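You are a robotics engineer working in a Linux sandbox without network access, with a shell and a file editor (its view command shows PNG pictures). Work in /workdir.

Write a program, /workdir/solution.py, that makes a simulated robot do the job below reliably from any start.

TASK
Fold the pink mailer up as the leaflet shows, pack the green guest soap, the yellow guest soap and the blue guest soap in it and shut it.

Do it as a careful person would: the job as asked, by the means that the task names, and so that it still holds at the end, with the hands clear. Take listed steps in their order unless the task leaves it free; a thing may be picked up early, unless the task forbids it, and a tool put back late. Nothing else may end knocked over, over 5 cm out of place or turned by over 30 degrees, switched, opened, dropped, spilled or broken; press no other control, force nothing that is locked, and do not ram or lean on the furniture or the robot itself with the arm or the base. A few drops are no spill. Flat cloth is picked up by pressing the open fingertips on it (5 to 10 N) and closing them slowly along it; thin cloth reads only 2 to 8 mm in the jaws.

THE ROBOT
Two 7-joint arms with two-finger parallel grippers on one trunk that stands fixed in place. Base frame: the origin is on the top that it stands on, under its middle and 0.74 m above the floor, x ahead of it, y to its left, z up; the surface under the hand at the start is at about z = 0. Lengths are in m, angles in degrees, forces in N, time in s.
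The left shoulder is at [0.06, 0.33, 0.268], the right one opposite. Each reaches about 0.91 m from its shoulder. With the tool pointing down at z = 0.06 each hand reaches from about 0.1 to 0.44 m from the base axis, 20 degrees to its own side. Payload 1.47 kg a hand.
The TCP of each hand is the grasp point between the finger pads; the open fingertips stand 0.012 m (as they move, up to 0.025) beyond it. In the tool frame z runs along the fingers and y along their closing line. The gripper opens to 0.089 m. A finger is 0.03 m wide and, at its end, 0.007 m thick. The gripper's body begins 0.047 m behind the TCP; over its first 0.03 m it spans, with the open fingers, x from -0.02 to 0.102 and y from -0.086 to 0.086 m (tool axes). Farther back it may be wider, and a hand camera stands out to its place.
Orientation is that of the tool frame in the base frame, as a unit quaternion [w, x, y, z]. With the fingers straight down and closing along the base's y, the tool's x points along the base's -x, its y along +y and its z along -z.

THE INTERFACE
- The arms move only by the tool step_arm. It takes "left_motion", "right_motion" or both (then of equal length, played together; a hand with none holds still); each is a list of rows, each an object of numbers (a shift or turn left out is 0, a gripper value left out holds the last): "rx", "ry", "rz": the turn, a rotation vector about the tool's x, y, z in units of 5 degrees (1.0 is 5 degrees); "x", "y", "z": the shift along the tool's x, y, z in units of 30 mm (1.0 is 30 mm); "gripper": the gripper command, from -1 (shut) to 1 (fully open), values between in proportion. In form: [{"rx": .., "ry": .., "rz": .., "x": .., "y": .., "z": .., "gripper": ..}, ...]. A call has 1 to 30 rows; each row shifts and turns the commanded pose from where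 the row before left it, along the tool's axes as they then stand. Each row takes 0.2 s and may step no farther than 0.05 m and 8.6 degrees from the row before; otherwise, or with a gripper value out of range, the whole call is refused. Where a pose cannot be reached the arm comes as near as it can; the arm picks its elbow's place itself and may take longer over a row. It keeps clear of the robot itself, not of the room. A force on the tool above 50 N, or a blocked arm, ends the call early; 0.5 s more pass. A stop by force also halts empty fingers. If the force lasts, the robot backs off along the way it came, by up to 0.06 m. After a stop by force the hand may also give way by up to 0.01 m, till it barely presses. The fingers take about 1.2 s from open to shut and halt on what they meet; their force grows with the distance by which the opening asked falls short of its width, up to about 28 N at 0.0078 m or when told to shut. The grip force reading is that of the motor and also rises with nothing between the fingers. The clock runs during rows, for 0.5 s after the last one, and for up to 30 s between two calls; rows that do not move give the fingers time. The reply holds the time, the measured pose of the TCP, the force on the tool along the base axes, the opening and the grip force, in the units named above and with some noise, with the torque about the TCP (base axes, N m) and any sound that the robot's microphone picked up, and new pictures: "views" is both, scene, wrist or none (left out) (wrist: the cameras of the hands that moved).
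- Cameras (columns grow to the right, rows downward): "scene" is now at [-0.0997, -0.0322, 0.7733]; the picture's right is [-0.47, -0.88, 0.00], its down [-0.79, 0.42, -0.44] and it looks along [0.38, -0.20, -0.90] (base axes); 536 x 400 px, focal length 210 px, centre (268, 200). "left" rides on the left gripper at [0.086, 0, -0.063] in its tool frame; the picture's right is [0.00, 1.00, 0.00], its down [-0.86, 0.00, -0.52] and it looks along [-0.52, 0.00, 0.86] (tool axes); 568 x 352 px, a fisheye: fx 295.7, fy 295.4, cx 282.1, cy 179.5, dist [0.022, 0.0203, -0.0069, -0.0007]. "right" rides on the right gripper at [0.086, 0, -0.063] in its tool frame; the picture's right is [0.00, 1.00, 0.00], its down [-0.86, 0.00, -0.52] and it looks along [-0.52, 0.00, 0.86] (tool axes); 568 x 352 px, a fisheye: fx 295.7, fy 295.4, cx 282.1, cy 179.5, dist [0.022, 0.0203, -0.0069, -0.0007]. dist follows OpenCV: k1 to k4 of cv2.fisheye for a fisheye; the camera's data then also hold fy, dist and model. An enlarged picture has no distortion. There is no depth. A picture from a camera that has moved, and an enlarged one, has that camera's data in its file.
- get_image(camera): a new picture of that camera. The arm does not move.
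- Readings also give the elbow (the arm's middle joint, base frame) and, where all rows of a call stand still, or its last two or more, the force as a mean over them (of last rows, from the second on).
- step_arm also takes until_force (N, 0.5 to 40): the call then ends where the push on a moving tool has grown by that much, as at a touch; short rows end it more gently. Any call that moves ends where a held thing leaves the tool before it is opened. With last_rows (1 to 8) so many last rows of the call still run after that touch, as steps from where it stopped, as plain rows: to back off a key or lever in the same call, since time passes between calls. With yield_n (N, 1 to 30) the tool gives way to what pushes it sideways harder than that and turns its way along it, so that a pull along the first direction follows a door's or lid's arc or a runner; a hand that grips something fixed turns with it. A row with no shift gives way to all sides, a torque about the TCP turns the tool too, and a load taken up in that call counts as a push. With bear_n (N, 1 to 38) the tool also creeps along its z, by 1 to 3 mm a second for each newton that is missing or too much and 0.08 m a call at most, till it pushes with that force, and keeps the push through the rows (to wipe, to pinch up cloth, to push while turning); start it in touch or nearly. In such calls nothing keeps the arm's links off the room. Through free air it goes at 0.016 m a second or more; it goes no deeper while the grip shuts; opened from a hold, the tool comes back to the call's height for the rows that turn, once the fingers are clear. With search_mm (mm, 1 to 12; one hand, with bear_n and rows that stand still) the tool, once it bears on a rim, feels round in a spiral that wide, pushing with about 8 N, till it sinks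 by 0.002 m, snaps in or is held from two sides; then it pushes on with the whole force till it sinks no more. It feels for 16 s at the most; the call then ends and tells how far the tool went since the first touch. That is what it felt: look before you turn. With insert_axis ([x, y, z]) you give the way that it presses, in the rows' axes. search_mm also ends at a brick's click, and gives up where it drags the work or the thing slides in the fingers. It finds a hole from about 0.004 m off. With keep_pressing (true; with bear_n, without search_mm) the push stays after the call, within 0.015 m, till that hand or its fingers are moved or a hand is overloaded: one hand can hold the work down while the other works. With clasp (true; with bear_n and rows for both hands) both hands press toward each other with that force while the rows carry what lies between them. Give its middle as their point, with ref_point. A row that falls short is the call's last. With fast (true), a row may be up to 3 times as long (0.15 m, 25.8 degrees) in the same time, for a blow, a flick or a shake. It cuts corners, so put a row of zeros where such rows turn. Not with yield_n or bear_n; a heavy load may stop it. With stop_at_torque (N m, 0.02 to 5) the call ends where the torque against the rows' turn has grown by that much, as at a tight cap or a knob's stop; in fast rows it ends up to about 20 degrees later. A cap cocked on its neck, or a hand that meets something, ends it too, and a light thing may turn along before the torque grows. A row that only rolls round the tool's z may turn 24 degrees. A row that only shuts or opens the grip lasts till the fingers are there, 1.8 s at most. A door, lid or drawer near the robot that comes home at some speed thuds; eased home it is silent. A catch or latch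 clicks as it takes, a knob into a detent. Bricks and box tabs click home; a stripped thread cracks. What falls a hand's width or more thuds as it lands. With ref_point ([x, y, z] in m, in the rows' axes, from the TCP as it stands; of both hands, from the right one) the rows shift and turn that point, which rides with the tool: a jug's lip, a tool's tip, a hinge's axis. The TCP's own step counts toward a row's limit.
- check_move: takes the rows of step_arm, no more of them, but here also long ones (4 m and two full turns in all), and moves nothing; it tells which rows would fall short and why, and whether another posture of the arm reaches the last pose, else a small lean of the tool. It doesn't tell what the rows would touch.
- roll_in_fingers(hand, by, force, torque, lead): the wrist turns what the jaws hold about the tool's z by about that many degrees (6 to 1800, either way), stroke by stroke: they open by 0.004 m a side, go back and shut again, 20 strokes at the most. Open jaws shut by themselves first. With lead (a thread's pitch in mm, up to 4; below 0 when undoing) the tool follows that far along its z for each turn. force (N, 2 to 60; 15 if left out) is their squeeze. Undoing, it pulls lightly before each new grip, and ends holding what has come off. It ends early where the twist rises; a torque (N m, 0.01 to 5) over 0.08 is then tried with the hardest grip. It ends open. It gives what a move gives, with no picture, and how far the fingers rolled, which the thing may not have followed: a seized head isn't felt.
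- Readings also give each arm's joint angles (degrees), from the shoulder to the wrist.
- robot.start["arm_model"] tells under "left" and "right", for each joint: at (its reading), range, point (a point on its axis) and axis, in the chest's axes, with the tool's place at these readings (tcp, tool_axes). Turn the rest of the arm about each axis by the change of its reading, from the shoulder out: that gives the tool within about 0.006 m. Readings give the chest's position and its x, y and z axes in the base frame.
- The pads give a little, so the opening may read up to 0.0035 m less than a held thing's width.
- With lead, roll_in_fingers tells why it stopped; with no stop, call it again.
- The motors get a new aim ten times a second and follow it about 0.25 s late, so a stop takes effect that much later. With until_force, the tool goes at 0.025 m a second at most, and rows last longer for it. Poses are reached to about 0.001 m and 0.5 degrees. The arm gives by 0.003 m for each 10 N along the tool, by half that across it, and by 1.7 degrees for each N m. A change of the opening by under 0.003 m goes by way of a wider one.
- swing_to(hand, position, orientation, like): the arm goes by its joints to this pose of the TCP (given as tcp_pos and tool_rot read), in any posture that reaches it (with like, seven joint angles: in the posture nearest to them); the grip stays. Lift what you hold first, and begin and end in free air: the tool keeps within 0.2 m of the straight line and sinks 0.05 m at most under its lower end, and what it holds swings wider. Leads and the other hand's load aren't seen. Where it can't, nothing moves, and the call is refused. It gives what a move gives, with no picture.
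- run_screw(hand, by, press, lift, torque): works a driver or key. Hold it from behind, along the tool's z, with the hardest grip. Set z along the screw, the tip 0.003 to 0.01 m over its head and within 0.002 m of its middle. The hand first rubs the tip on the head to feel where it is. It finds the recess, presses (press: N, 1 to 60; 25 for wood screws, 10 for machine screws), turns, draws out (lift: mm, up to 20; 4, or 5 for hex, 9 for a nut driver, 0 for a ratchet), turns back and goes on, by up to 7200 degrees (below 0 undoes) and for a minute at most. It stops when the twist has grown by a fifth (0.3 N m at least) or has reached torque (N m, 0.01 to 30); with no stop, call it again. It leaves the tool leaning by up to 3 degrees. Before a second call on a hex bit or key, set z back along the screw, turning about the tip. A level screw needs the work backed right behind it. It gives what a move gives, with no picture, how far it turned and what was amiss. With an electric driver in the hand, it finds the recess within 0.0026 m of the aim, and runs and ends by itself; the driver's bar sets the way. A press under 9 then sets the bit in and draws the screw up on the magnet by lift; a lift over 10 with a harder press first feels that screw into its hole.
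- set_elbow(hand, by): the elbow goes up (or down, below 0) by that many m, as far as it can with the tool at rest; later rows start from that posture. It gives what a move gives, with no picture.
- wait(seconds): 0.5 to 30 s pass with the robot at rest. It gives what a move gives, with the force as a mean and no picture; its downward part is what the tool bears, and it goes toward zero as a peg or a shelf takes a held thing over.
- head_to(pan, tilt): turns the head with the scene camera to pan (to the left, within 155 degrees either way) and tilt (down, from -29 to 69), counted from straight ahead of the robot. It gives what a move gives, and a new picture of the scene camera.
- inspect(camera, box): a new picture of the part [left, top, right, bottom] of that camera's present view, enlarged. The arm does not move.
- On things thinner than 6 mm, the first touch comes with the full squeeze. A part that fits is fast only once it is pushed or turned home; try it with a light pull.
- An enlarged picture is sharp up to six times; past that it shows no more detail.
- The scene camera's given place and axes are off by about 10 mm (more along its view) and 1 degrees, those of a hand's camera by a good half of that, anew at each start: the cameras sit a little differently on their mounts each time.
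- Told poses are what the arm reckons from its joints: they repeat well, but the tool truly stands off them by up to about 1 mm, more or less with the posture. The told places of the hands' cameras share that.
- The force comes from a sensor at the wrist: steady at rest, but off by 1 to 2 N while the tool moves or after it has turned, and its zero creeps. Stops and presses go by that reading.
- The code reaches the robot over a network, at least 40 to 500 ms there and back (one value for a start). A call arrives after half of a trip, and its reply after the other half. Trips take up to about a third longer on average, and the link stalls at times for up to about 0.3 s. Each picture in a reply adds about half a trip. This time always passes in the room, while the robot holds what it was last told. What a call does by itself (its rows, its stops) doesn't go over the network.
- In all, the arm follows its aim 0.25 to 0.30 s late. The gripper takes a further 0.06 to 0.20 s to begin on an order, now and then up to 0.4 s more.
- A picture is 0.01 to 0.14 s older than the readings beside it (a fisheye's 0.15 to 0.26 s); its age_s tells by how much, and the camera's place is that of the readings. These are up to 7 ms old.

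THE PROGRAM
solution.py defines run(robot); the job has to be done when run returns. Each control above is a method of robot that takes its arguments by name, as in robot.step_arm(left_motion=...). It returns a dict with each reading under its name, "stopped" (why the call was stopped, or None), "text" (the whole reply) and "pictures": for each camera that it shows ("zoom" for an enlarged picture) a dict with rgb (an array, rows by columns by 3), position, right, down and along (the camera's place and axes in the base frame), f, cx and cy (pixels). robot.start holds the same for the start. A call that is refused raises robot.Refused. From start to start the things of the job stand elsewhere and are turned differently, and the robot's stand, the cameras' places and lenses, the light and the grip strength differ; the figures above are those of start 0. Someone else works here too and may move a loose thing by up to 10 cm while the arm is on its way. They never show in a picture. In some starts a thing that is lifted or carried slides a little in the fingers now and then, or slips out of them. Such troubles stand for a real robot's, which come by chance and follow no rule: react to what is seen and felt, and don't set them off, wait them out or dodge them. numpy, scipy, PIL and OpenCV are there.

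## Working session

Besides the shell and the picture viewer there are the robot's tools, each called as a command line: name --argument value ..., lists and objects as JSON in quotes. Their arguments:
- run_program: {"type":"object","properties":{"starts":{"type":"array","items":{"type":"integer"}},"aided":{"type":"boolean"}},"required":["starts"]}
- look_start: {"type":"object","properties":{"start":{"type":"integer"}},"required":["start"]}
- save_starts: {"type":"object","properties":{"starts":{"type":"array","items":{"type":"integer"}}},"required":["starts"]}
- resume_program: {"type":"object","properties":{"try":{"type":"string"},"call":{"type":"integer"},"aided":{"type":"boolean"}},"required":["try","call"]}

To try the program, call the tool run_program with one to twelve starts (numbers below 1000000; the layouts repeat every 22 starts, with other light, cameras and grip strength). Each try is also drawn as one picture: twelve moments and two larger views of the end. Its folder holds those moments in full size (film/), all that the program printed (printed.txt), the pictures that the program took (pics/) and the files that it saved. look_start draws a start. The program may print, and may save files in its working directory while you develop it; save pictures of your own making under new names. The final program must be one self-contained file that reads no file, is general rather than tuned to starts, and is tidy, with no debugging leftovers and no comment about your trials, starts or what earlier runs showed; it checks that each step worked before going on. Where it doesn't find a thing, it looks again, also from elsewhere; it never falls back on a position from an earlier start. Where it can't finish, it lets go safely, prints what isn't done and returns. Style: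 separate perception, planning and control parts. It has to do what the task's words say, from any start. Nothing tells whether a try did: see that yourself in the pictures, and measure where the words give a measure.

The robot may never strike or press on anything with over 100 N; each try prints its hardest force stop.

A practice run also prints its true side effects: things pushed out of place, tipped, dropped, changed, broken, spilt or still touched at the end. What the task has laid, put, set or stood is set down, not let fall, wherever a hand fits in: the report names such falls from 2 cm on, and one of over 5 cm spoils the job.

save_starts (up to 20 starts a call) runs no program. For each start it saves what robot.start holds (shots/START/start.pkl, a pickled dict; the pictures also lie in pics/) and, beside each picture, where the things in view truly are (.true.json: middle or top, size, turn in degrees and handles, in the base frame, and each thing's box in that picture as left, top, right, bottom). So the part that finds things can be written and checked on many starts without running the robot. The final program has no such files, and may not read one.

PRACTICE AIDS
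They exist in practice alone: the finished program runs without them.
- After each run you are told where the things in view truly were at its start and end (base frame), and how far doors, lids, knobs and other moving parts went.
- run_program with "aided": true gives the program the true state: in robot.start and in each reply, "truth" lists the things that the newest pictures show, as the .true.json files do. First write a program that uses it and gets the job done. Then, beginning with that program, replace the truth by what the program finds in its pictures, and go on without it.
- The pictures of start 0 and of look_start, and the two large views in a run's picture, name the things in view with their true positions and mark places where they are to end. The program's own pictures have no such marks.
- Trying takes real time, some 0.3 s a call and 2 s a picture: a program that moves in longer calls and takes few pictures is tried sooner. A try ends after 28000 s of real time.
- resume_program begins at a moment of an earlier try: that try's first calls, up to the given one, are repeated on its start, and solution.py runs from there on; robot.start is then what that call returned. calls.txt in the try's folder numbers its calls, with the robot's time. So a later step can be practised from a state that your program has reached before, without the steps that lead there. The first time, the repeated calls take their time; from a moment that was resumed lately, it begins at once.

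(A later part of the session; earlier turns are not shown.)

resume_program --try "033_start16" --call 87 --aided true

```text
start 16: the program ran to its end; ended at 238 s after 48 calls; force stops 0; side effects: none; picture: runs/034_start16/film.png
truly, at the start (base frame, m): pink mailer middle [0.143, -0.045, 0.002], turned -88.0 degrees; green guest soap middle [0.342, 0.171, 0.01], turned -135.0 degrees; pink mailer inside top [0.147, -0.045, 0.003], turned -88.0 degrees; yellow guest soap middle [0.182, 0.256, 0.01], turned 6.0 degrees; blue guest soap middle [0.217, -0.326, 0.01], turned 120.0 degrees; mailer leaflet middle [0.503, -0.093, 0.133], turned -92.0 degrees; coffee soap bar middle [0.378, 0.33, 0.029], turned -92.0 degrees; pink mailer right lid wing middle [0.303, -0.15, 0.002], turned to 0.0 degrees (shut 90.0, open 0.0); pink mailer left lid wing middle [0.294, 0.072, 0.002], turned to 0.0 degrees (shut 90.0, open 0.0); pink mailer right back ear middle [0.225, -0.164, 0.002], turned to 0.0 degrees (shut 90.0, open 0.0); pink mailer tuck flap middle [0.371, -0.036, 0.002], turned to -0.0 degrees (shut 90.0, open 0.0); pink mailer lid middle [0.298, -0.039, 0.002], turned to -0.0 degrees (shut 90.0, open 0.0); pink mailer back wall middle [0.222, -0.042, 0.002], turned to -0.0 degrees (shut 90.0, open 0.0); pink mailer left back ear middle [0.215, 0.08, 0.002], turned to 0.0 degrees (shut 90.0, open 0.0); pink mailer right outer wall middle [0.149, -0.175, 0.002], turned to -0.0 degrees (shut 90.0, open 0.0); pink mailer right wall top middle [0.15, -0.205, 0.002], turned to 0.0 degrees (shut 90.0, open 0.0)
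truly, at the end (base frame, m): pink mailer middle [0.23, 0.028, 0.002], turned -91.0 degrees; yellow guest soap middle [0.179, 0.265, 0.01], turned 8.0 degrees; blue guest soap middle [0.217, -0.326, 0.01], turned 120.0 degrees; pink mailer right inner wall middle [0.227, -0.161, 0.002], turned to 0.3 degrees (shut 90.0, open 0.0); pink mailer right wall top middle [0.227, -0.132, 0.002], turned to -0.3 degrees (shut 90.0, open 0.0); pink mailer right outer wall middle [0.228, -0.102, 0.002], turned to 0.0 degrees (shut 90.0, open 0.0); pink mailer tuck flap middle [0.296, 0.027, 0.176], turned to 1.4 degrees (shut 90.0, open 0.0); pink mailer right back ear middle [0.284, -0.095, 0.026], turned to -0.9 degrees (shut 90.0, open 0.0); pink mailer right front ear middle [0.151, -0.093, 0.002], turned to 0.2 degrees (shut 90.0, open 0.0); pink mailer right lid wing middle [0.292, -0.084, 0.104], turned to 0.0 degrees (shut 90.0, open 0.0); pink mailer lid middle [0.294, 0.027, 0.104], turned to 8.2 degrees (shut 90.0, open 0.0); pink mailer left lid wing middle [0.296, 0.138, 0.104], turned to -0.5 degrees (shut 90.0, open 0.0); pink mailer back wall middle [0.286, 0.027, 0.028], turned to 79.2 degrees (shut 90.0, open 0.0); pink mailer front wall middle [0.152, 0.029, 0.002], turned to 0.6 degrees (shut 90.0, open 0.0); pink mailer left back ear middle [0.289, 0.149, 0.026], turned to -0.9 degrees (shut 90.0, open 0.0); mailer leaflet middle [0.518, -0.092, 0.133], turned -95.0 degrees
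truly, parts that move: pink mailer right lid wing turns from 90 (shut) to 0 (open) degrees: 0 at the start, 0 to 0 on the way, 0 at the end; pink mailer left lid wing turns from 90 (shut) to 0 (open) degrees: 0 at the start, -0.5 to 0 on the way, -0.5 at the end; pink mailer right back ear turns from 90 (shut) to 0 (open) degrees: 0 at the start, -8 to 0 on the way, -0.9 at the end; pink mailer tuck flap turns from 90 (shut) to 0 (open) degrees: -0 at the start, -0 to 2 on the way, 1.4 at the end; pink mailer lid turns from 90 (shut) to 0 (open) degrees: -0 at the start, -0 to 14.5 on the way, 8.2 at the end; pink mailer back wall turns from 90 (shut) to 0 (open) degrees: -0 at the start, -0 to 140.4 on the way, 79.2 at the end; pink mailer left back ear turns from 90 (shut) to 0 (open) degrees: 0 at the start, -0.9 to 0 on the way, -0.9 at the end; pink mailer right outer wall turns from 90 (shut) to 0 (open) degrees: -0 at the start, -0 to 0.2 on the way, 0 at the end
   T  #3 ([0.228, 0.026, 0.002], -90.0, 0) BW=35 L=7
hold #9 l [-72.1,-124.1,9.9] F[-2.7,-0.3,1.9] g0.0 r [43.4,26.0,1.5] F[6.1,-5.6,25.3] g89.7
   bear 8.9 6.4
   bear 10.3 7.8
pre #12 l [-72.0,-115.7,0.0] F[-3.8,-8.1,6.9] g0.0 r [42.8,27.9,1.6] F[4.1,-2.6,23.3] g89.7
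5.260657619624926 3.8421093583590498 -0.6999020001960033
55 #13 l [-71.7,-95.7,42.1] F[-2.7,-0.1,1.7] g0.0 r [42.7,28.5,1.3] F[4.0,-2.1,22.9] g89.7
   T  #15 ([0.231, 0.028, 0.002], -91.0, 0) BW=35 L=7
   T  #18 ([0.231, 0.028, 0.002], -91.0, 0) BW=35 L=7
142 #19 l [-71.8,-29.8,29.7] F[-2.5,-0.6,1.4] g0.0 r [42.6,28.6,1.3] F[3.6,-1.7,22.0] g89.7
   T  #21 ([0.231, 0.028, 0.002], -91.0, 0) BW=35 L=7
   T  #26 ([0.231, 0.028, 0.002], -91.0, 0) BW=35 L=7
   J [34, 22, 1, 103, 8, 68, 119] [36, -19, 11, 177, 9, 22, 119]
hold #32 l [0.1,223.6,112.5] F[-1.6,-0.8,1.1] g0.0 r [199.4,0.6,2.2] F[6.3,-1.1,17.2] g89.1
140 #33 l [0.1,-66.3,102.7] F[-2.3,-0.2,1.7] g0.0 r [198.9,1.1,2.1] F[3.8,-1.2,16.1] g89.1
   T  #35 ([0.23, 0.028, 0.002], -91.0, 0) BW=130 L=14 TF=2
   J [49, -15, 13, 149, 20, 55, 137] [36, -14, 11, 177, 9, 18, 118]
low #36 l [0.4,14.7,45.7] F[-1.9,0.1,3.2] g0.0 r [198.9,1.1,2.0] F[3.4,-1.3,16.1] g89.1
   T  #38 ([0.23, 0.028, 0.002], -91.0, 0) BW=132 L=10
149 #39 l [0.5,8.5,39.6] F[-3.0,3.3,8.3] g0.0 r [198.9,1.1,2.0] F[3.6,-1.2,16.0] g89.1
   T  #41 ([0.23, 0.028, 0.002], -91.0, 0) BW=140 L=10 RBE=-7
   T  #47 ([0.23, 0.028, 0.002], -91.0, 0) BW=79 L=8
```

```bash
cd /workdir && ls && ls dev runs
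```

```text
__pycache__
dev
mont.py
pics
runs
shots
solution.py
start0
dev:
cam.py
ctl.py
dbg.py
lib0.py
mk.sh
p1.py
soapdev.py
t1.py

runs:
003_start8
004_start8
005_start17
006_start17
007_start17
008_start17
009_start17
010_start17
011_start17
012_start17
013_start17
014_start17
015_start16
016_start16
017_start16
018_start16
019_start16
020_start16
021_start16
022_start16
023_start16
024_start16
025_start16
026_start16
027_start16
028_start16
029_start19
030_start16
031_start16
032_start16
033_start16
034_start16
```

```bash
cd /workdir && cat dev/ctl.py dev/dbg.py dev/mk.sh
```

```text
import math
import re
import numpy as np
import cv2
from scipy.spatial.transform import Rotation

LEFT, RIGHT = -1, 1
NAME = {LEFT: "left", RIGHT: "right"}
WIDE = 88.8

class Trouble(Exception):
    """A step did not work."""

def sin(a): return math.sin(math.radians(a))
def cos(a): return math.cos(math.radians(a))
def turn(rotvec_deg): return Rotation.from_rotvec(np.radians(rotvec_deg)).as_matrix()
def spin(a): return np.array([[cos(a), -sin(a)], [sin(a), cos(a)]])
def wrap(a): return (a + 180) % 360 - 180
def from_quat(q): return Rotation.from_quat([q[1], q[2], q[3], q[0]]).as_matrix()

def finger_reach(gap):
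    return float(np.interp(gap, [0, 20, 40, 60, 75, WIDE], [24.5, 25.3, 24.3, 21.2, 17.4, 12.3]))

def tool_axes(pose):
    az, lx, ly = pose[3:6]
    return turn([-ly, lx, 0]) @ np.array([[cos(az), sin(az), 0], [sin(az), -cos(az), 0], [0, 0, -1]])

def tcp_of(pose):
    R = tool_axes(pose)
    return pose[:3] - R[:, 2] * finger_reach(pose[6]), R

def lowest(pose):
    R = tool_axes(pose)
    return pose[2] - 15 * abs(R[2, 0]) - (pose[6] / 2 + 6.4) * abs(R[2, 1])

def hand_points(pose):
    gap = pose[6]; body = 47.5 + finger_reach(gap); half = gap / 2
    blocks = [(-23, 23, 0, 48, body, body + 30), (-30, 30, 0, 46, body + 30, body + 75), (-32, 32, 0, 32, body + 75, body + 180),
              (-53, -30, 0, 13, body + 29, body + 75), (72, 103, 0, 12, body + 13, body + 50), (30, 80, 0, 10, body + 45, body + 70),
              (-15, 15, half, half + 6.4, 0, 41), (-8, 8, half + 6.4, half + 13.4, 10, 41), (-14, 14, half, half + 26, 50, 60),
              (-7, 7, 40, 50 + 0.39 * gap, 58 + 0.15 * gap, 72 + 0.15 * gap)]
    points = np.vstack([np.stack(np.meshgrid(*[np.linspace(a, b, 2 + int((b - a) / 18)) for a, b in np.reshape(block, (3, 2))]), -1).reshape(-1, 3) for block in blocks])
    return pose[:3] + np.vstack([points * [1, 1, -1], points * [1, -1, -1]]) @ tool_axes(pose).T

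def mast_clearance(points):
    x, y, z = points.T; r = np.hypot(x, y)
    return min(np.maximum(r - 51, z - 80).min(), (r - 18).min(), np.max([abs(x - 30) - 55, abs(y) - 25, abs(z - 90) - 12], axis=0).min())

class Arm:
    def __init__(self, model, chest):
        self.at = np.array(model["at"]); self.range = np.array(model["range"])
        self.points = (np.array(model["point"]) + chest) * 1000
        self.axes = np.array(model["axis"]); self.axes /= np.linalg.norm(self.axes, axis=1)[:, None]
        self.tcp = (np.array(model["tcp"]) + chest) * 1000; self.tool = np.array(model["tool_axes"]).T
    def forward(self, q):
        R, t, points, axes = np.eye(3), np.zeros(3), [], []
        for point, axis, step in zip(self.points, self.axes, turn(self.axes * (q - self.at)[:, None])):
            points.append(R @ point + t); axes.append(R @ axis)
            t = t + R @ (point - step @ point); R = R @ step
        return R @ self.tcp + t, R @ self.tool, np.array(points), np.array(axes)
    def posture(self, pose):
        goal, R = tcp_of(pose); sense = self.axes[0][2]
        bearing = math.degrees(math.atan2(*(goal - self.points[0])[1::-1]))
        q = np.array([sense * bearing, -35, 0, 140, 0, 75, np.clip(sense * (bearing - pose[3]), -170, 170)], float)
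        for _ in range(100):
            at, tool, points, axes = self.forward(q)
            miss = np.r_[(goal - at) / 300, Rotation.from_matrix(R @ tool.T).as_rotvec()]
            J = np.vstack([np.cross(axes, at - points).T / 300, axes.T])
            inverse = J.T @ np.linalg.inv(J @ J.T + 1e-4 * np.eye(6))
            step = inverse @ miss - (np.eye(7) - inverse @ J)[2] * 0.3 * math.radians(q[2])
            size = np.abs(step).max()
            q = np.clip(q + np.degrees(step) * min(1, 0.2 / max(size, 1e-9)), self.range[:, 0] + 2, self.range[:, 1] - 2)
            if size < 1e-3: break
        return q, np.linalg.norm(miss) < 0.01

class Hands:
    def __init__(self, robot):
        self.robot, self.last = robot, robot.start
        chest = np.array(self.last["chest position"])
        self.arm = {s: Arm(self.last["arm_model"][NAME[s]], chest) for s in NAME}
        self.aim = {s: self.measured(s) for s in NAME}
        self.heard = ""
    def call(self, name, **args):
        reply = getattr(self.robot, name)(**args)
        if "left_tcp_pos" in reply: self.last = reply
        self.heard += reply["text"]
        return reply
    def gap(self, s): return self.last[NAME[s] + "_grip_width"] * 1000
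    def force(self, s): return np.array(self.last.get(NAME[s] + "_mean force", self.last[NAME[s] + "_wrist_force"]))
    def measured(self, s, gap=None):
        R = from_quat(self.last[NAME[s] + "_tool_rot"]); tail = -R[:, 2]
        gap = self.gap(s) if gap is None else gap
        tip = np.array(self.last[NAME[s] + "_tcp_pos"]) * 1000 - tail * finger_reach(gap)
        lean = tail[:2] / max(np.hypot(*tail[:2]), 1e-9) * math.degrees(math.acos(min(1, tail[2])))
        x = turn([lean[1], -lean[0], 0]) @ R[:, 0]
        joints = self.last[NAME[s] + "_joint angles"]
        about = math.degrees(math.atan2(*(tip - self.arm[s].points[0])[1::-1])) - s * joints[6]
        return np.r_[tip, about + wrap(math.degrees(math.atan2(x[1], x[0])) - about), lean, gap]
    def swing(self, s, pose):
        pose = np.r_[pose[:6], self.aim[s][6]]
        tcp, R = tcp_of(pose); x, y, z, w = Rotation.from_matrix(R).as_quat()
        reply = self.call("swing_to", hand=NAME[s], position=(tcp / 1000).tolist(), orientation=[w, x, y, z], like=self.arm[s].posture(pose)[0].tolist())
        self.aim[s] = self.measured(s) if reply["stopped"] else pose
    def _row(self, s, pose):
        (p0, R0), (p1, R1) = tcp_of(self.aim[s]), tcp_of(pose)
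        values = np.r_[R0.T @ (p1 - p0) / 30, np.degrees(Rotation.from_matrix(R0.T @ R1).as_rotvec()) / 5]
        row = dict(zip(("x", "y", "z", "rx", "ry", "rz"), values.tolist()))
        if pose[6] != self.aim[s][6]: row["gripper"] = float(np.clip(2 * pose[6] / WIDE - 1, -1, 1))
        self.aim[s] = pose
        return row
    def move(self, paths, pace=35, carrying=False, **options):
        paths = {s: np.vstack([self.aim[s], np.reshape(p, (-1, 7))]) for s, p in paths.items()}
        fine = {s: [] for s in paths}
        for i in range(1, max(map(len, paths.values()))):
            legs = {s: (p[min(i - 1, len(p) - 1)], p[min(i, len(p) - 1)]) for s, p in paths.items()}
            n = 1
            for a, b in legs.values():
                n = max(n, math.ceil(np.linalg.norm((b - a)[:3]) / pace), math.ceil(np.linalg.norm((b - a)[3:6]) / 7))
            for s, (a, b) in legs.items():
                fine[s] += [np.r_[(a + (b - a) * k / n)[:6], b[6]] for k in range(1, n + 1)]
        if min(lowest(p) for s in fine for p in fine[s]) < -15: raise Trouble("a path would run into the table")
        if min(mast_clearance(hand_points(p)) for s in fine for p in fine[s]) < 2: raise Trouble("a path would run into the mast")
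        done = 0
        while done < max(map(len, fine.values())):
            rows = {NAME[s] + "_motion": [self._row(s, p) for p in fine[s][done:done + 30]] for s in fine}
            reply = self.call("step_arm", **rows, **options)
            short = "short by" in reply["text"] or "out of reach" in reply["text"]
            if not (reply["stopped"] or short):
                done += 30
                continue
            done += int(re.search(r"row (\d+)", reply["text"]).group(1)) if "row " in reply["text"] else 1
            for s in fine: self.aim[s] = self.measured(s, fine[s][done - 1][6])
            if not short and "left the tool" in reply["text"] and not carrying: 
                done = min(done, max(map(len, fine.values())) - 1)
                continue
            if short or "until_force" not in options: raise Trouble(reply["stopped"] or "a pose is out of reach")
            return True
        return False
    def settle(self, goals):
        for _ in range(2):
            off = {s: p for s, p in goals.items() if np.abs((self.measured(s, p[6]) - p)[:6]).max() > 0.8}
            if not off: return
            for s in off: self.aim[s] = self.measured(s, off[s][6])
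            self.move(off)
    def wait(self, seconds=0.5): self.call("wait", seconds=seconds)

class Frame:
    def __init__(self, x, y, yaw): self.xy, self.yaw = np.array([x, y], float), yaw
    def point(self, X, Y, z=0): return np.r_[self.xy + spin(self.yaw) @ [X, Y], z]
    def local(self, p): return np.r_[spin(-self.yaw) @ (p[:2] - self.xy), p[2]]
    def pose(self, s, X, Y, z, az, out=0, back=0, gap=0, at=(0, 0, 0)):
        pose = np.r_[self.point(s * X, Y, z), self.yaw + 90 + s * (az - 90), spin(self.yaw) @ [s * out, back], gap]
        pose[:3] -= tool_axes(pose) @ [at[0], s * at[1], at[2]]
        return pose
np.set_printoptions(suppress=True,linewidth=200)
ARM_MODEL={'left': {'at': [35.08, -28.98, -16.81, 128.64, -8.18, 79.4, -158.2], 'range': [[-175.0, 175.0], [-116.0, 118.0], [-175.0, 175.0], [-3.0, 181.0], [-175.0, 175.0], [-95.0, 178.0], [-175.0, 175.0]], 'point': [[0.06, 0.33, 0.0], [0.06, 0.33, 0.0], [-0.0562, 0.4116, 0.2564], [-0.0115, 0.3987, 0.2807], [0.3183, 0.2788, 0.2931], [0.3183, 0.2788, 0.2931], [0.3889, 0.2505, 0.196]], 'axis': [[0.0, 0.0, -1.0], [0.5747, 0.8183, 0.0], [0.3965, -0.2784, -0.8748], [0.3431, 0.9288, -0.1401], [-0.9127, 0.3649, 0.1841], [0.3713, 0.9285, -0.0002], [0.0002, 0.0001, 1.0]], 'slides': [False, False, False, False, False, False, False], 'tcp': [0.3889, 0.2505, 0.0462], 'tool_axes': [[-1.0, 0.0, 0.0002], [0.0, 1.0, -0.0001], [-0.0002, -0.0001, -1.0]]}, 'right': {'at': [49.04, -19.2, -12.17, 121.69, -4.1, 77.13, -141.6], 'range': [[-175.0, 175.0], [-116.0, 118.0], [-175.0, 175.0], [-3.0, 181.0], [-175.0, 175.0], [-95.0, 178.0], [-175.0, 175.0]], 'point': [[0.06, -0.33, 0.0], [0.06, -0.33, 0.0], [-0.0032, -0.4028, 0.2767], [0.037, -0.3734, 0.2936], [0.3154, -0.1595, 0.2928], [0.3154, -0.1595, 0.2928], [0.375, -0.1122, 0.1958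]], 'axis': [[0.0, 0.0, 1.0], [-0.7551, 0.6556, 0.0], [-0.2156, -0.2484, 0.9444], [-0.6077, 0.7912, 0.0693], [0.7637, 0.6061, -0.2226], [-0.6217, 0.7833, -0.0004], [0.0004, -0.0001, -1.0]], 'slides': [False, False, False, False, False, False, False], 'tcp': [0.375, -0.1123, 0.046], 'tool_axes': [[-1.0, -0.0007, -0.0004], [-0.0007, 1.0, -0.0001], [0.0004, -0.0001, -1.0]]}}
class Dbg:
    def __init__(s,robot):
        s.r=robot; s.start=dict(robot.start); s.start.setdefault('arm_model',ARM_MODEL); s.Refused=robot.Refused; s.n=0; s.T={}
    def __getattr__(s,name):
        def f(**k):
            r=getattr(s.r,name)(**k); s.n+=1
            ex=[l for l in r['text'].split('\n') if not l.startswith(('t:','left_','right_','chest','head pan','stops so far','hardest','taken')) and 'joints allow' not in l and 'as much as was asked' not in l]
            if ex and name not in('head_to','inspect'): print('  #%d'%s.n,' | '.join(ex)[:240])
            return r
        return f
def tr(H,tag='',cams=('scene','left','right')):
    T={}
    for c in cams:
        r=H.call('get_image',camera=c); T.update({t['name']:t for t in r.get('truth',[])})
        if c=='scene': H.scam=r['pictures']['scene']
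    ab=lambda n:''.join(w[0] for w in n[12:].split()).upper()
    m=T.get('pink mailer')
    print('   T',tag,'#%d'%H.robot.n,(m['centre'],m['yaw'],m['tilt']) if m else None,' '.join(sorted('%s=%.0f'%(ab(n),t['now']) for n,t in T.items() if abs(t.get('now',0))>1.5)))
    H.T=T
    K={'pink mailer back wall':(0,51.5),'pink mailer front wall':(0,-51.5),'pink mailer right outer wall':(103.2,0),'pink mailer left outer wall':(-103.2,0)}
    P=[(K[n],T[n]['pivot']) for n in K if n in T]+([((0,0),m['centre'])] if m else [])
    for s in NAME:
        o=T.get('pink mailer %s outer wall'%NAME[s]); i=T.get('pink mailer %s inner wall'%NAME[s])
        if o: P.append(((s*(103.2+26.5*cos(o['now'])),0),o['centre']))
        if i and i['centre'][2]<0.003: P+=[((s*163.2,0),i['pivot']),((s*188.7,0),i['centre'])]
    if len(P)<2: return None
    A=np.array([p[0] for p in P],float); Q=np.array([p[1][:2] for p in P])*1000; a=A-A.mean(0); q=Q-Q.mean(0)
    yaw=math.degrees(math.atan2((a[:,0]*q[:,1]-a[:,1]*q[:,0]).sum(),(a*q).sum()))
    return Frame(*(Q.mean(0)-spin(yaw)@A.mean(0)),yaw)
def ang(H,n): return H.T['pink mailer '+n]['now']
def show(H,B,tag=''):
    print(tag,'#%d'%H.robot.n,' '.join('%s %s F%s g%.1f'%(NAME[s][0],np.round(B.local(H.measured(s)),1).tolist(),np.round(np.r_[spin(-B.yaw)@H.force(s)[:2],H.force(s)[2]],1).tolist(),H.gap(s)) for s in NAME).replace(', ',','))
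def joints(H): print('   J',*[np.round(H.last[NAME[s]+'_joint angles']).astype(int).tolist() for s in NAME])
def zoom(H,p,size=450):
    if not hasattr(H,'scam'): H.scam=H.call('get_image',camera='scene')['pictures']['scene']
    c=H.scam; d=np.array(p)/1000-c['position']; z=d@c['along']; u=c['cx']+c['f']*(d@c['right'])/z; v=c['cy']+c['f']*(d@c['down'])/z; w=c['f']*size/z/2000
    return H.call('inspect',camera='scene',box=[int(max(0,u-w)),int(max(0,v-w*.75)),int(min(535,u+w)),int(min(399,v+w*.75))])
def run(robot):
    H=Hands(Dbg(robot))
    try: main(H)
    except Trouble as e:
        import traceback; print('TROUBLE',e,[f.lineno for f in traceback.extract_tb(e.__traceback__)]); joints(H)
    H.call('head_to',pan=150,tilt=-20)
#!/bin/bash
# usage: mk.sh files... ; stdin is appended
cd /workdir; cat "$@" - > solution.py; python3 -m py_compile solution.py
```

```bash
cd /workdir && cat dev/p1.py dev/soapdev.py dev/cam.py; tail -40 solution.py
```

```text
O1,O2=0,270
PAD=6.4
def up(p,dz): return p+np.array([0,0,dz,0,0,0,0])
def at_z(p,z): return np.r_[p[:2],z,p[3:]]
def mix(A,B,t): return Frame(*(A.xy+(B.xy-A.xy)*t),A.yaw+(B.yaw-A.yaw)*t)
def home(s,az): return np.array([230,-s*190,260,s*(az-90),0,0,0.])
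def over(H,goals,z=130):
    """rise, cross at height z, come down"""
    H.move({s:[at_z(H.aim[s],max(z,H.aim[s][2])),at_z(p,max(z,p[2])),p] for s,p in goals.items()}); H.settle(goals)
def touch(H,poses,level=0):
    H.move({s:[at_z(p,level+z) for z in (6,3.5,2,1,0,-1,-2)] for s,p in poses.items()})
    return {s:H.measured(s)[2]-level for s in poses}
def press(H,s,pose,force):
    zero=H.force(s)[2]
    H.move({s:[at_z(pose,z) for z in (8,6,5,4,3,2,1,-0.5,-2)]})
    felt=H.force(s)[2]-zero
    H.move({s:at_z(pose,max(-14,2.3-4.3*force/max(felt,8)))},pace=2)
def bear(H,s,pose,way,force,free=5):
    """land beside an edge, push on it; returns commanded pose, and how far the edge lay from where expected"""
    zero=H.force(s)[:2]@way
    start=at_z(pose,touch(H,{s:pose})[s]-0.6); depth=free+force/2.2
    for _ in range(4):
        H.move({s:[at_z(H.aim[s],start[2]),start+np.r_[way*depth,0,0,0,0,0]]},pace=2)
        felt=zero-H.force(s)[:2]@way; print('   bear',round(depth,1),round(felt,1))
        if felt>force-0.8: break
        depth+=(force-felt)/1.5
    return H.aim[s]-pose,(H.measured(s)-pose)[:2]@way-free
def clasp(H,B,L,back=0,lid=0):
    Y=51.5+53*cos(back)+99.8*cos(back+lid)+18.5; z0=53*sin(back)+99.8*sin(back+lid)-12
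    low=z0<5
    g=lambda F,s,X,z:F.pose(s,87.5+(PAD if low else 13.4)+X,Y,z,O2)
    for s in NAME:
        if abs(H.aim[s][3]-g(B,s,0,0)[3])>90: H.move({s:at_z(H.aim[s],max(150,H.aim[s][2]))}); H.swing(s,home(s,O2))
    over(H,{s:g(B,s,8,max(z0,10)) for s in NAME},z=z0+130)
    z={s:z0 for s in NAME}
    if low: z={s:v-1.2 for s,v in touch(H,{s:g(B,s,8,0) for s in NAME}).items()}
    H.move({s:[g(B,s,8,z[s]),g(B,s,-1.7,z[s])] for s in NAME},pace=3); show(H,B,'clasp')
    H.move({s:[g(mix(B,L,t),s,-1.7,z[s]) for t in np.linspace(0,1,6)[1:]] for s in NAME},pace=8); show(H,L,'moved')
    H.move({s:[g(L,s,2,z[s]),g(L,s,5,z[s]),g(L,s,8,z[s]+10),g(L,s,8,z[s]+70)] for s in NAME})
def lid_lift(H,B,h):
    l=-h
    hold=B.pose(h,75,-35,12,20,gap=WIDE)
    tip=lambda r,a,dz=0,lean=0,X=0:B.pose(l,X,51.5+r*cos(a),r*sin(a)+dz,O2,back=lean,at=(16,0,0))
    H.swing(h,home(h,20))
    over(H,{h:hold,l:tip(203,0,10)},z=200)
    z=touch(H,{l:tip(203,0)})[l]-0.5
    press(H,h,hold,19)
    H.move({l:[tip(203,0,z),tip(195,0,z)]},pace=2); show(H,B,'pre')
    r1=lambda a:194.5-2*(a/24)**2
    H.move({l:[tip(r1(a),a,z) for a in [0.5,1,2,3]+list(np.linspace(4,30,14))]}); show(H,B,'28')
    H.move({l:[tip(r1(a)+1,a,z) for a in (25,22,18,14)]+[tip(198,10),tip(204,6),tip(204,2.5,-8,0,30)]}); tr(H,cams=('scene',NAME[l]))
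    H.move({l:[tip(199,2.5,-8,0,30)]+[tip(195,a,np.interp(a,[2.5,15,50,70],[-8,-11,-5,-9]),min(22,(a-2.5)*2.5),30) for a in np.r_[2.5:40:3,40:96:5]]}); show(H,B,'105'); tr(H,cams=('scene',NAME[l]))
    H.move({l:[tip(196,a,-8,22,30) for a in range(85,45,-10)]+[tip(215,50,0,20,30),tip(260,60)]})
    H.move({h:[at_z(hold,20)]})
def edge_path(R,a,e):
    if a<90: return R*cos(a)+1.5*sin(a),1.5+R*sin(a)-1.5*cos(a)-e
    return (R-e)*cos(a)+1.5*sin(a),1.5+(R-e)*sin(a)-1.5*cos(a)
def front_wall(H,B,h):
    l=-h
    hold=B.pose(h,45,25,12,O2,gap=WIDE)
    def tip(R,a,e,dY=0):
        d,z=edge_path(R,a,e); return B.pose(l,72,-51.5-d-15+dY,z,90)
    H.swing(l,home(l,90))
    over(H,{h:hold,l:tip(53,0,-10,-5)},z=150)
    press(H,h,hold,27); show(H,B,'hold')
    way=spin(B.yaw)@[0,1]
    shift,off=bear(H,l,tip(53,0,0,-5),way,8.5); show(H,B,'pre'); dY=shift[:2]@way-5; z=shift[2]; print(dY,off,z)
    H.move({l:[tip(53,a,-z,dY*np.interp(a,[25,55],[1,0.6])) for a in np.r_[2:56:3]]}); show(H,B,'55'); tr(H,cams=('scene',NAME[l]))
    H.move({l:[tip(53,45,0,off),tip(53,35,0,0),tip(53,25,0,-5),tip(53,22,8,-5)]}); tr(H,cams=('scene',NAME[l]))
    H.move({l:[tip(53,a,8,off/2) for a in np.r_[22:143:8]]}); show(H,B,'142'); tr(H,cams=('scene',NAME[l]))
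    H.move({l:[tip(53,a,7) for a in np.r_[135:70:-12]]+[tip(53,70,-20)]}); H.move({h:at_z(hold,20)})
def back_over(H,B,h,rest):
    l=-h
    hold=B.pose(h,200,0,12,10,gap=WIDE)
    tip=lambda r,a,dz=0,lean=0,X=0:B.pose(l,X,51.5+r*cos(a),r*sin(a)+dz,O1,back=lean,at=(0,PAD,0))
    H.move({s:at_z(H.aim[s],150) for s in NAME})
    H.swing(h,home(h,20)); H.swing(l,home(l,20))
    over(H,{h:hold,l:tip(205,rest-4,-7,15)},z=230); joints(H)
    press(H,h,hold,19); show(H,B,'hold')
    H.move({l:[tip(195,a,-7,15) for a in np.r_[rest:90:6]]+[tip(188-(a-90)*.5,a,0,15) for a in np.r_[90:141:5]]}); show(H,B,'140'); tr(H,cams=('scene',NAME[h])); joints(H)
    H.move({l:[tip(100,137,0,15),tip(65,133,0,15)]},pace=15); show(H,B,'low'); tr(H,cams=('scene',NAME[h]))
    H.move({l:[tip(65,a,0,15) for a in (137,141,144)]}); show(H,B,'149'); tr(H,cams=('scene',NAME[h])); zoom(H,B.point(0,0,50))
    H.move({l:[tip(65,135,0,15),tip(100,130,0,15),tip(170,120,0,15),tip(180,105,0,15),tip(185,90,0,15),tip(195,80,0,15),tip(240,80,0,15)]},pace=15); H.move({h:at_z(hold,20)})
def park(H,name,xy):
    t=H.T[name+' guest soap']; c=np.array(t['centre'])*1000; s=LEFT if c[1]>0 else RIGHT
    def P(xy,z,g,az):
        d=np.array(xy)-H.arm[s].points[0][:2]; r=np.linalg.norm(d); lean=max(0,math.degrees(math.asin((235-r)/260))) if r<235 else 0
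        return np.r_[xy,z,az,d/r*lean,g]
    b=math.degrees(math.atan2(*(c[:2]-H.arm[s].points[0][:2])[::-1])); az=b+(t['yaw']-b+90)%180-90
    H.swing(s,P(c[:2],150,0,az)); H.move({s:[P(c[:2],150,70,az),P(c[:2],50,70,az)]}); p=P(c[:2],0,70,az); z=3-lowest(p)
    H.move({s:P(c[:2],z+3,70,az)},pace=15); H.move({s:P(c[:2],z+3,38,az)}); H.wait(1); print('gap',H.gap(s)); q=P(c[:2],z+3,38,az); d=np.r_[np.array(xy)-c[:2],0,0,0,0,0]
    H.move({s:[up(q,60),up(q,60)+d,q+d]},pace=20); H.move({s:[np.r_[(q+d)[:6],65]]}); H.wait(1); H.move({s:up(H.aim[s],100)})
import json, numpy as np, cv2
def load(fn):
    c=json.load(open(fn.replace('.png','.json'))); c={k:(np.array(v) if isinstance(v,list) else v) for k,v in c.items()}
    c['rgb']=cv2.imread(fn)[:,:,::-1].copy(); return c
def project(c,P):
    d=np.asarray(P,float)-c['position']; x,y,z=d@c['right'],d@c['down'],d@c['along']
    if c.get('model')=='fisheye':
        r=np.hypot(x,y)+1e-12; th=np.arctan2(r,z); k=c['dist']; t2=th*th
        s=th*(1+t2*(k[0]+t2*(k[1]+t2*(k[2]+t2*k[3]))))/r
        s=np.where(th<1.4,s,1e3)
    else: s=1/np.maximum(z,1e-6)
    return np.stack([c['cx']+c['f']*x*s,c['cy']+c.get('fy',c['f'])*y*s],-1)
def ray(c,uv):
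    uv=np.asarray(uv,float); x=(uv[...,0]-c['cx'])/c['f']; y=(uv[...,1]-c['cy'])/c.get('fy',c['f'])
    if c.get('model')=='fisheye':
        rd=np.hypot(x,y)+1e-12; th=rd.copy(); k=c['dist']
        for _ in range(8):
            t2=th*th; th=rd/(1+t2*(k[0]+t2*(k[1]+t2*(k[2]+t2*k[3]))))
        s=np.sin(th)/rd; x,y,z=x*s,y*s,np.cos(th)
    else: z=np.ones_like(x)
    d=x[...,None]*c['right']+y[...,None]*c['down']+z[...,None]*c['along']
    return d/np.linalg.norm(d,axis=-1,keepdims=True)
def onplane(c,uv,z):
    d=ray(c,uv); return c['position']+d*((z-c['position'][2])/d[...,2])[...,None]
def tri(obs):
    A=np.zeros((3,3));b=np.zeros(3)
    for c,uv in obs:
        d=ray(c,uv); M=np.eye(3)-np.outer(d,d); A+=M; b+=M@c['position']
    return np.linalg.solve(A,b)
    return (R-e)*cos(a)+1.5*sin(a),1.5+(R-e)*sin(a)-1.5*cos(a)
def front_wall(H,B,h):
    l=-h
    hold=B.pose(h,45,25,12,O2,gap=WIDE)
    def tip(R,a,e,dY=0):
        d,z=edge_path(R,a,e); return B.pose(l,72,-51.5-d-15+dY,z,90)
    H.swing(l,home(l,90))
    over(H,{h:hold,l:tip(53,0,-10,-5)},z=150)
    press(H,h,hold,27); show(H,B,'hold')
    way=spin(B.yaw)@[0,1]
    shift,off=bear(H,l,tip(53,0,0,-5),way,8.5); show(H,B,'pre'); dY=shift[:2]@way-5; z=shift[2]; print(dY,off,z)
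    H.move({l:[tip(53,a,-z,dY*np.interp(a,[25,55],[1,0.6])) for a in np.r_[2:56:3]]}); show(H,B,'55'); tr(H,cams=('scene',NAME[l]))
    H.move({l:[tip(53,45,0,off),tip(53,35,0,0),tip(53,25,0,-5),tip(53,22,8,-5)]}); tr(H,cams=('scene',NAME[l]))
    H.move({l:[tip(53,a,8,off/2) for a in np.r_[22:143:8]]}); show(H,B,'142'); tr(H,cams=('scene',NAME[l]))
    H.move({l:[tip(53,a,7) for a in np.r_[135:70:-12]]+[tip(53,70,-20)]}); H.move({h:at_z(hold,20)})
def back_over(H,B,h,rest):
    l=-h
    hold=B.pose(h,200,0,12,10,gap=WIDE)
    tip=lambda r,a,dz=0,lean=0,X=0:B.pose(l,X,51.5+r*cos(a),r*sin(a)+dz,O1,back=lean,at=(0,PAD,0))
    H.move({s:at_z(H.aim[s],150) for s in NAME})
    H.swing(h,home(h,20)); H.swing(l,home(l,20))
    over(H,{h:hold,l:tip(205,rest-4,-7,15)},z=230); joints(H)
    press(H,h,hold,19); show(H,B,'hold')
    H.move({l:[tip(195,a,-7,15) for a in np.r_[rest:90:6]]+[tip(188-(a-90)*.5,a,0,15) for a in np.r_[90:141:5]]}); show(H,B,'140'); tr(H,cams=('scene',NAME[h])); joints(H)
    H.move({l:[tip(100,137,0,15),tip(65,133,0,15)]},pace=15); show(H,B,'low'); tr(H,cams=('scene',NAME[h]))
    H.move({l:[tip(65,a,0,15) for a in (137,141,144)]}); show(H,B,'149'); tr(H,cams=('scene',NAME[h])); zoom(H,B.point(0,0,50))
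    H.move({l:[tip(65,135,0,15),tip(100,130,0,15),tip(170,120,0,15),tip(180,105,0,15),tip(185,90,0,15),tip(195,80,0,15),tip(240,80,0,15)]},pace=15); H.move({h:at_z(hold,20)})
def park(H,name,xy):
    t=H.T[name+' guest soap']; c=np.array(t['centre'])*1000; s=LEFT if c[1]>0 else RIGHT
    def P(xy,z,g,az):
        d=np.array(xy)-H.arm[s].points[0][:2]; r=np.linalg.norm(d); lean=max(0,math.degrees(math.asin((235-r)/260))) if r<235 else 0
        return np.r_[xy,z,az,d/r*lean,g]
    b=math.degrees(math.atan2(*(c[:2]-H.arm[s].points[0][:2])[::-1])); az=b+(t['yaw']-b+90)%180-90
    H.swing(s,P(c[:2],150,0,az)); H.move({s:[P(c[:2],150,70,az),P(c[:2],50,70,az)]}); p=P(c[:2],0,70,az); z=3-lowest(p)
    H.move({s:P(c[:2],z+3,70,az)},pace=15); H.move({s:P(c[:2],z+3,38,az)}); H.wait(1); print('gap',H.gap(s)); q=P(c[:2],z+3,38,az); d=np.r_[np.array(xy)-c[:2],0,0,0,0,0]
    H.move({s:[up(q,60),up(q,60)+d,q+d]},pace=20); H.move({s:[np.r_[(q+d)[:6],65]]}); H.wait(1); H.move({s:up(H.aim[s],100)})
def main(H):
    B=tr(H)
    front_wall(H,B,RIGHT); B=tr(H)
    back_over(H,B,RIGHT,ang(H,'back wall')+.73*ang(H,'lid')); B=tr(H)
```

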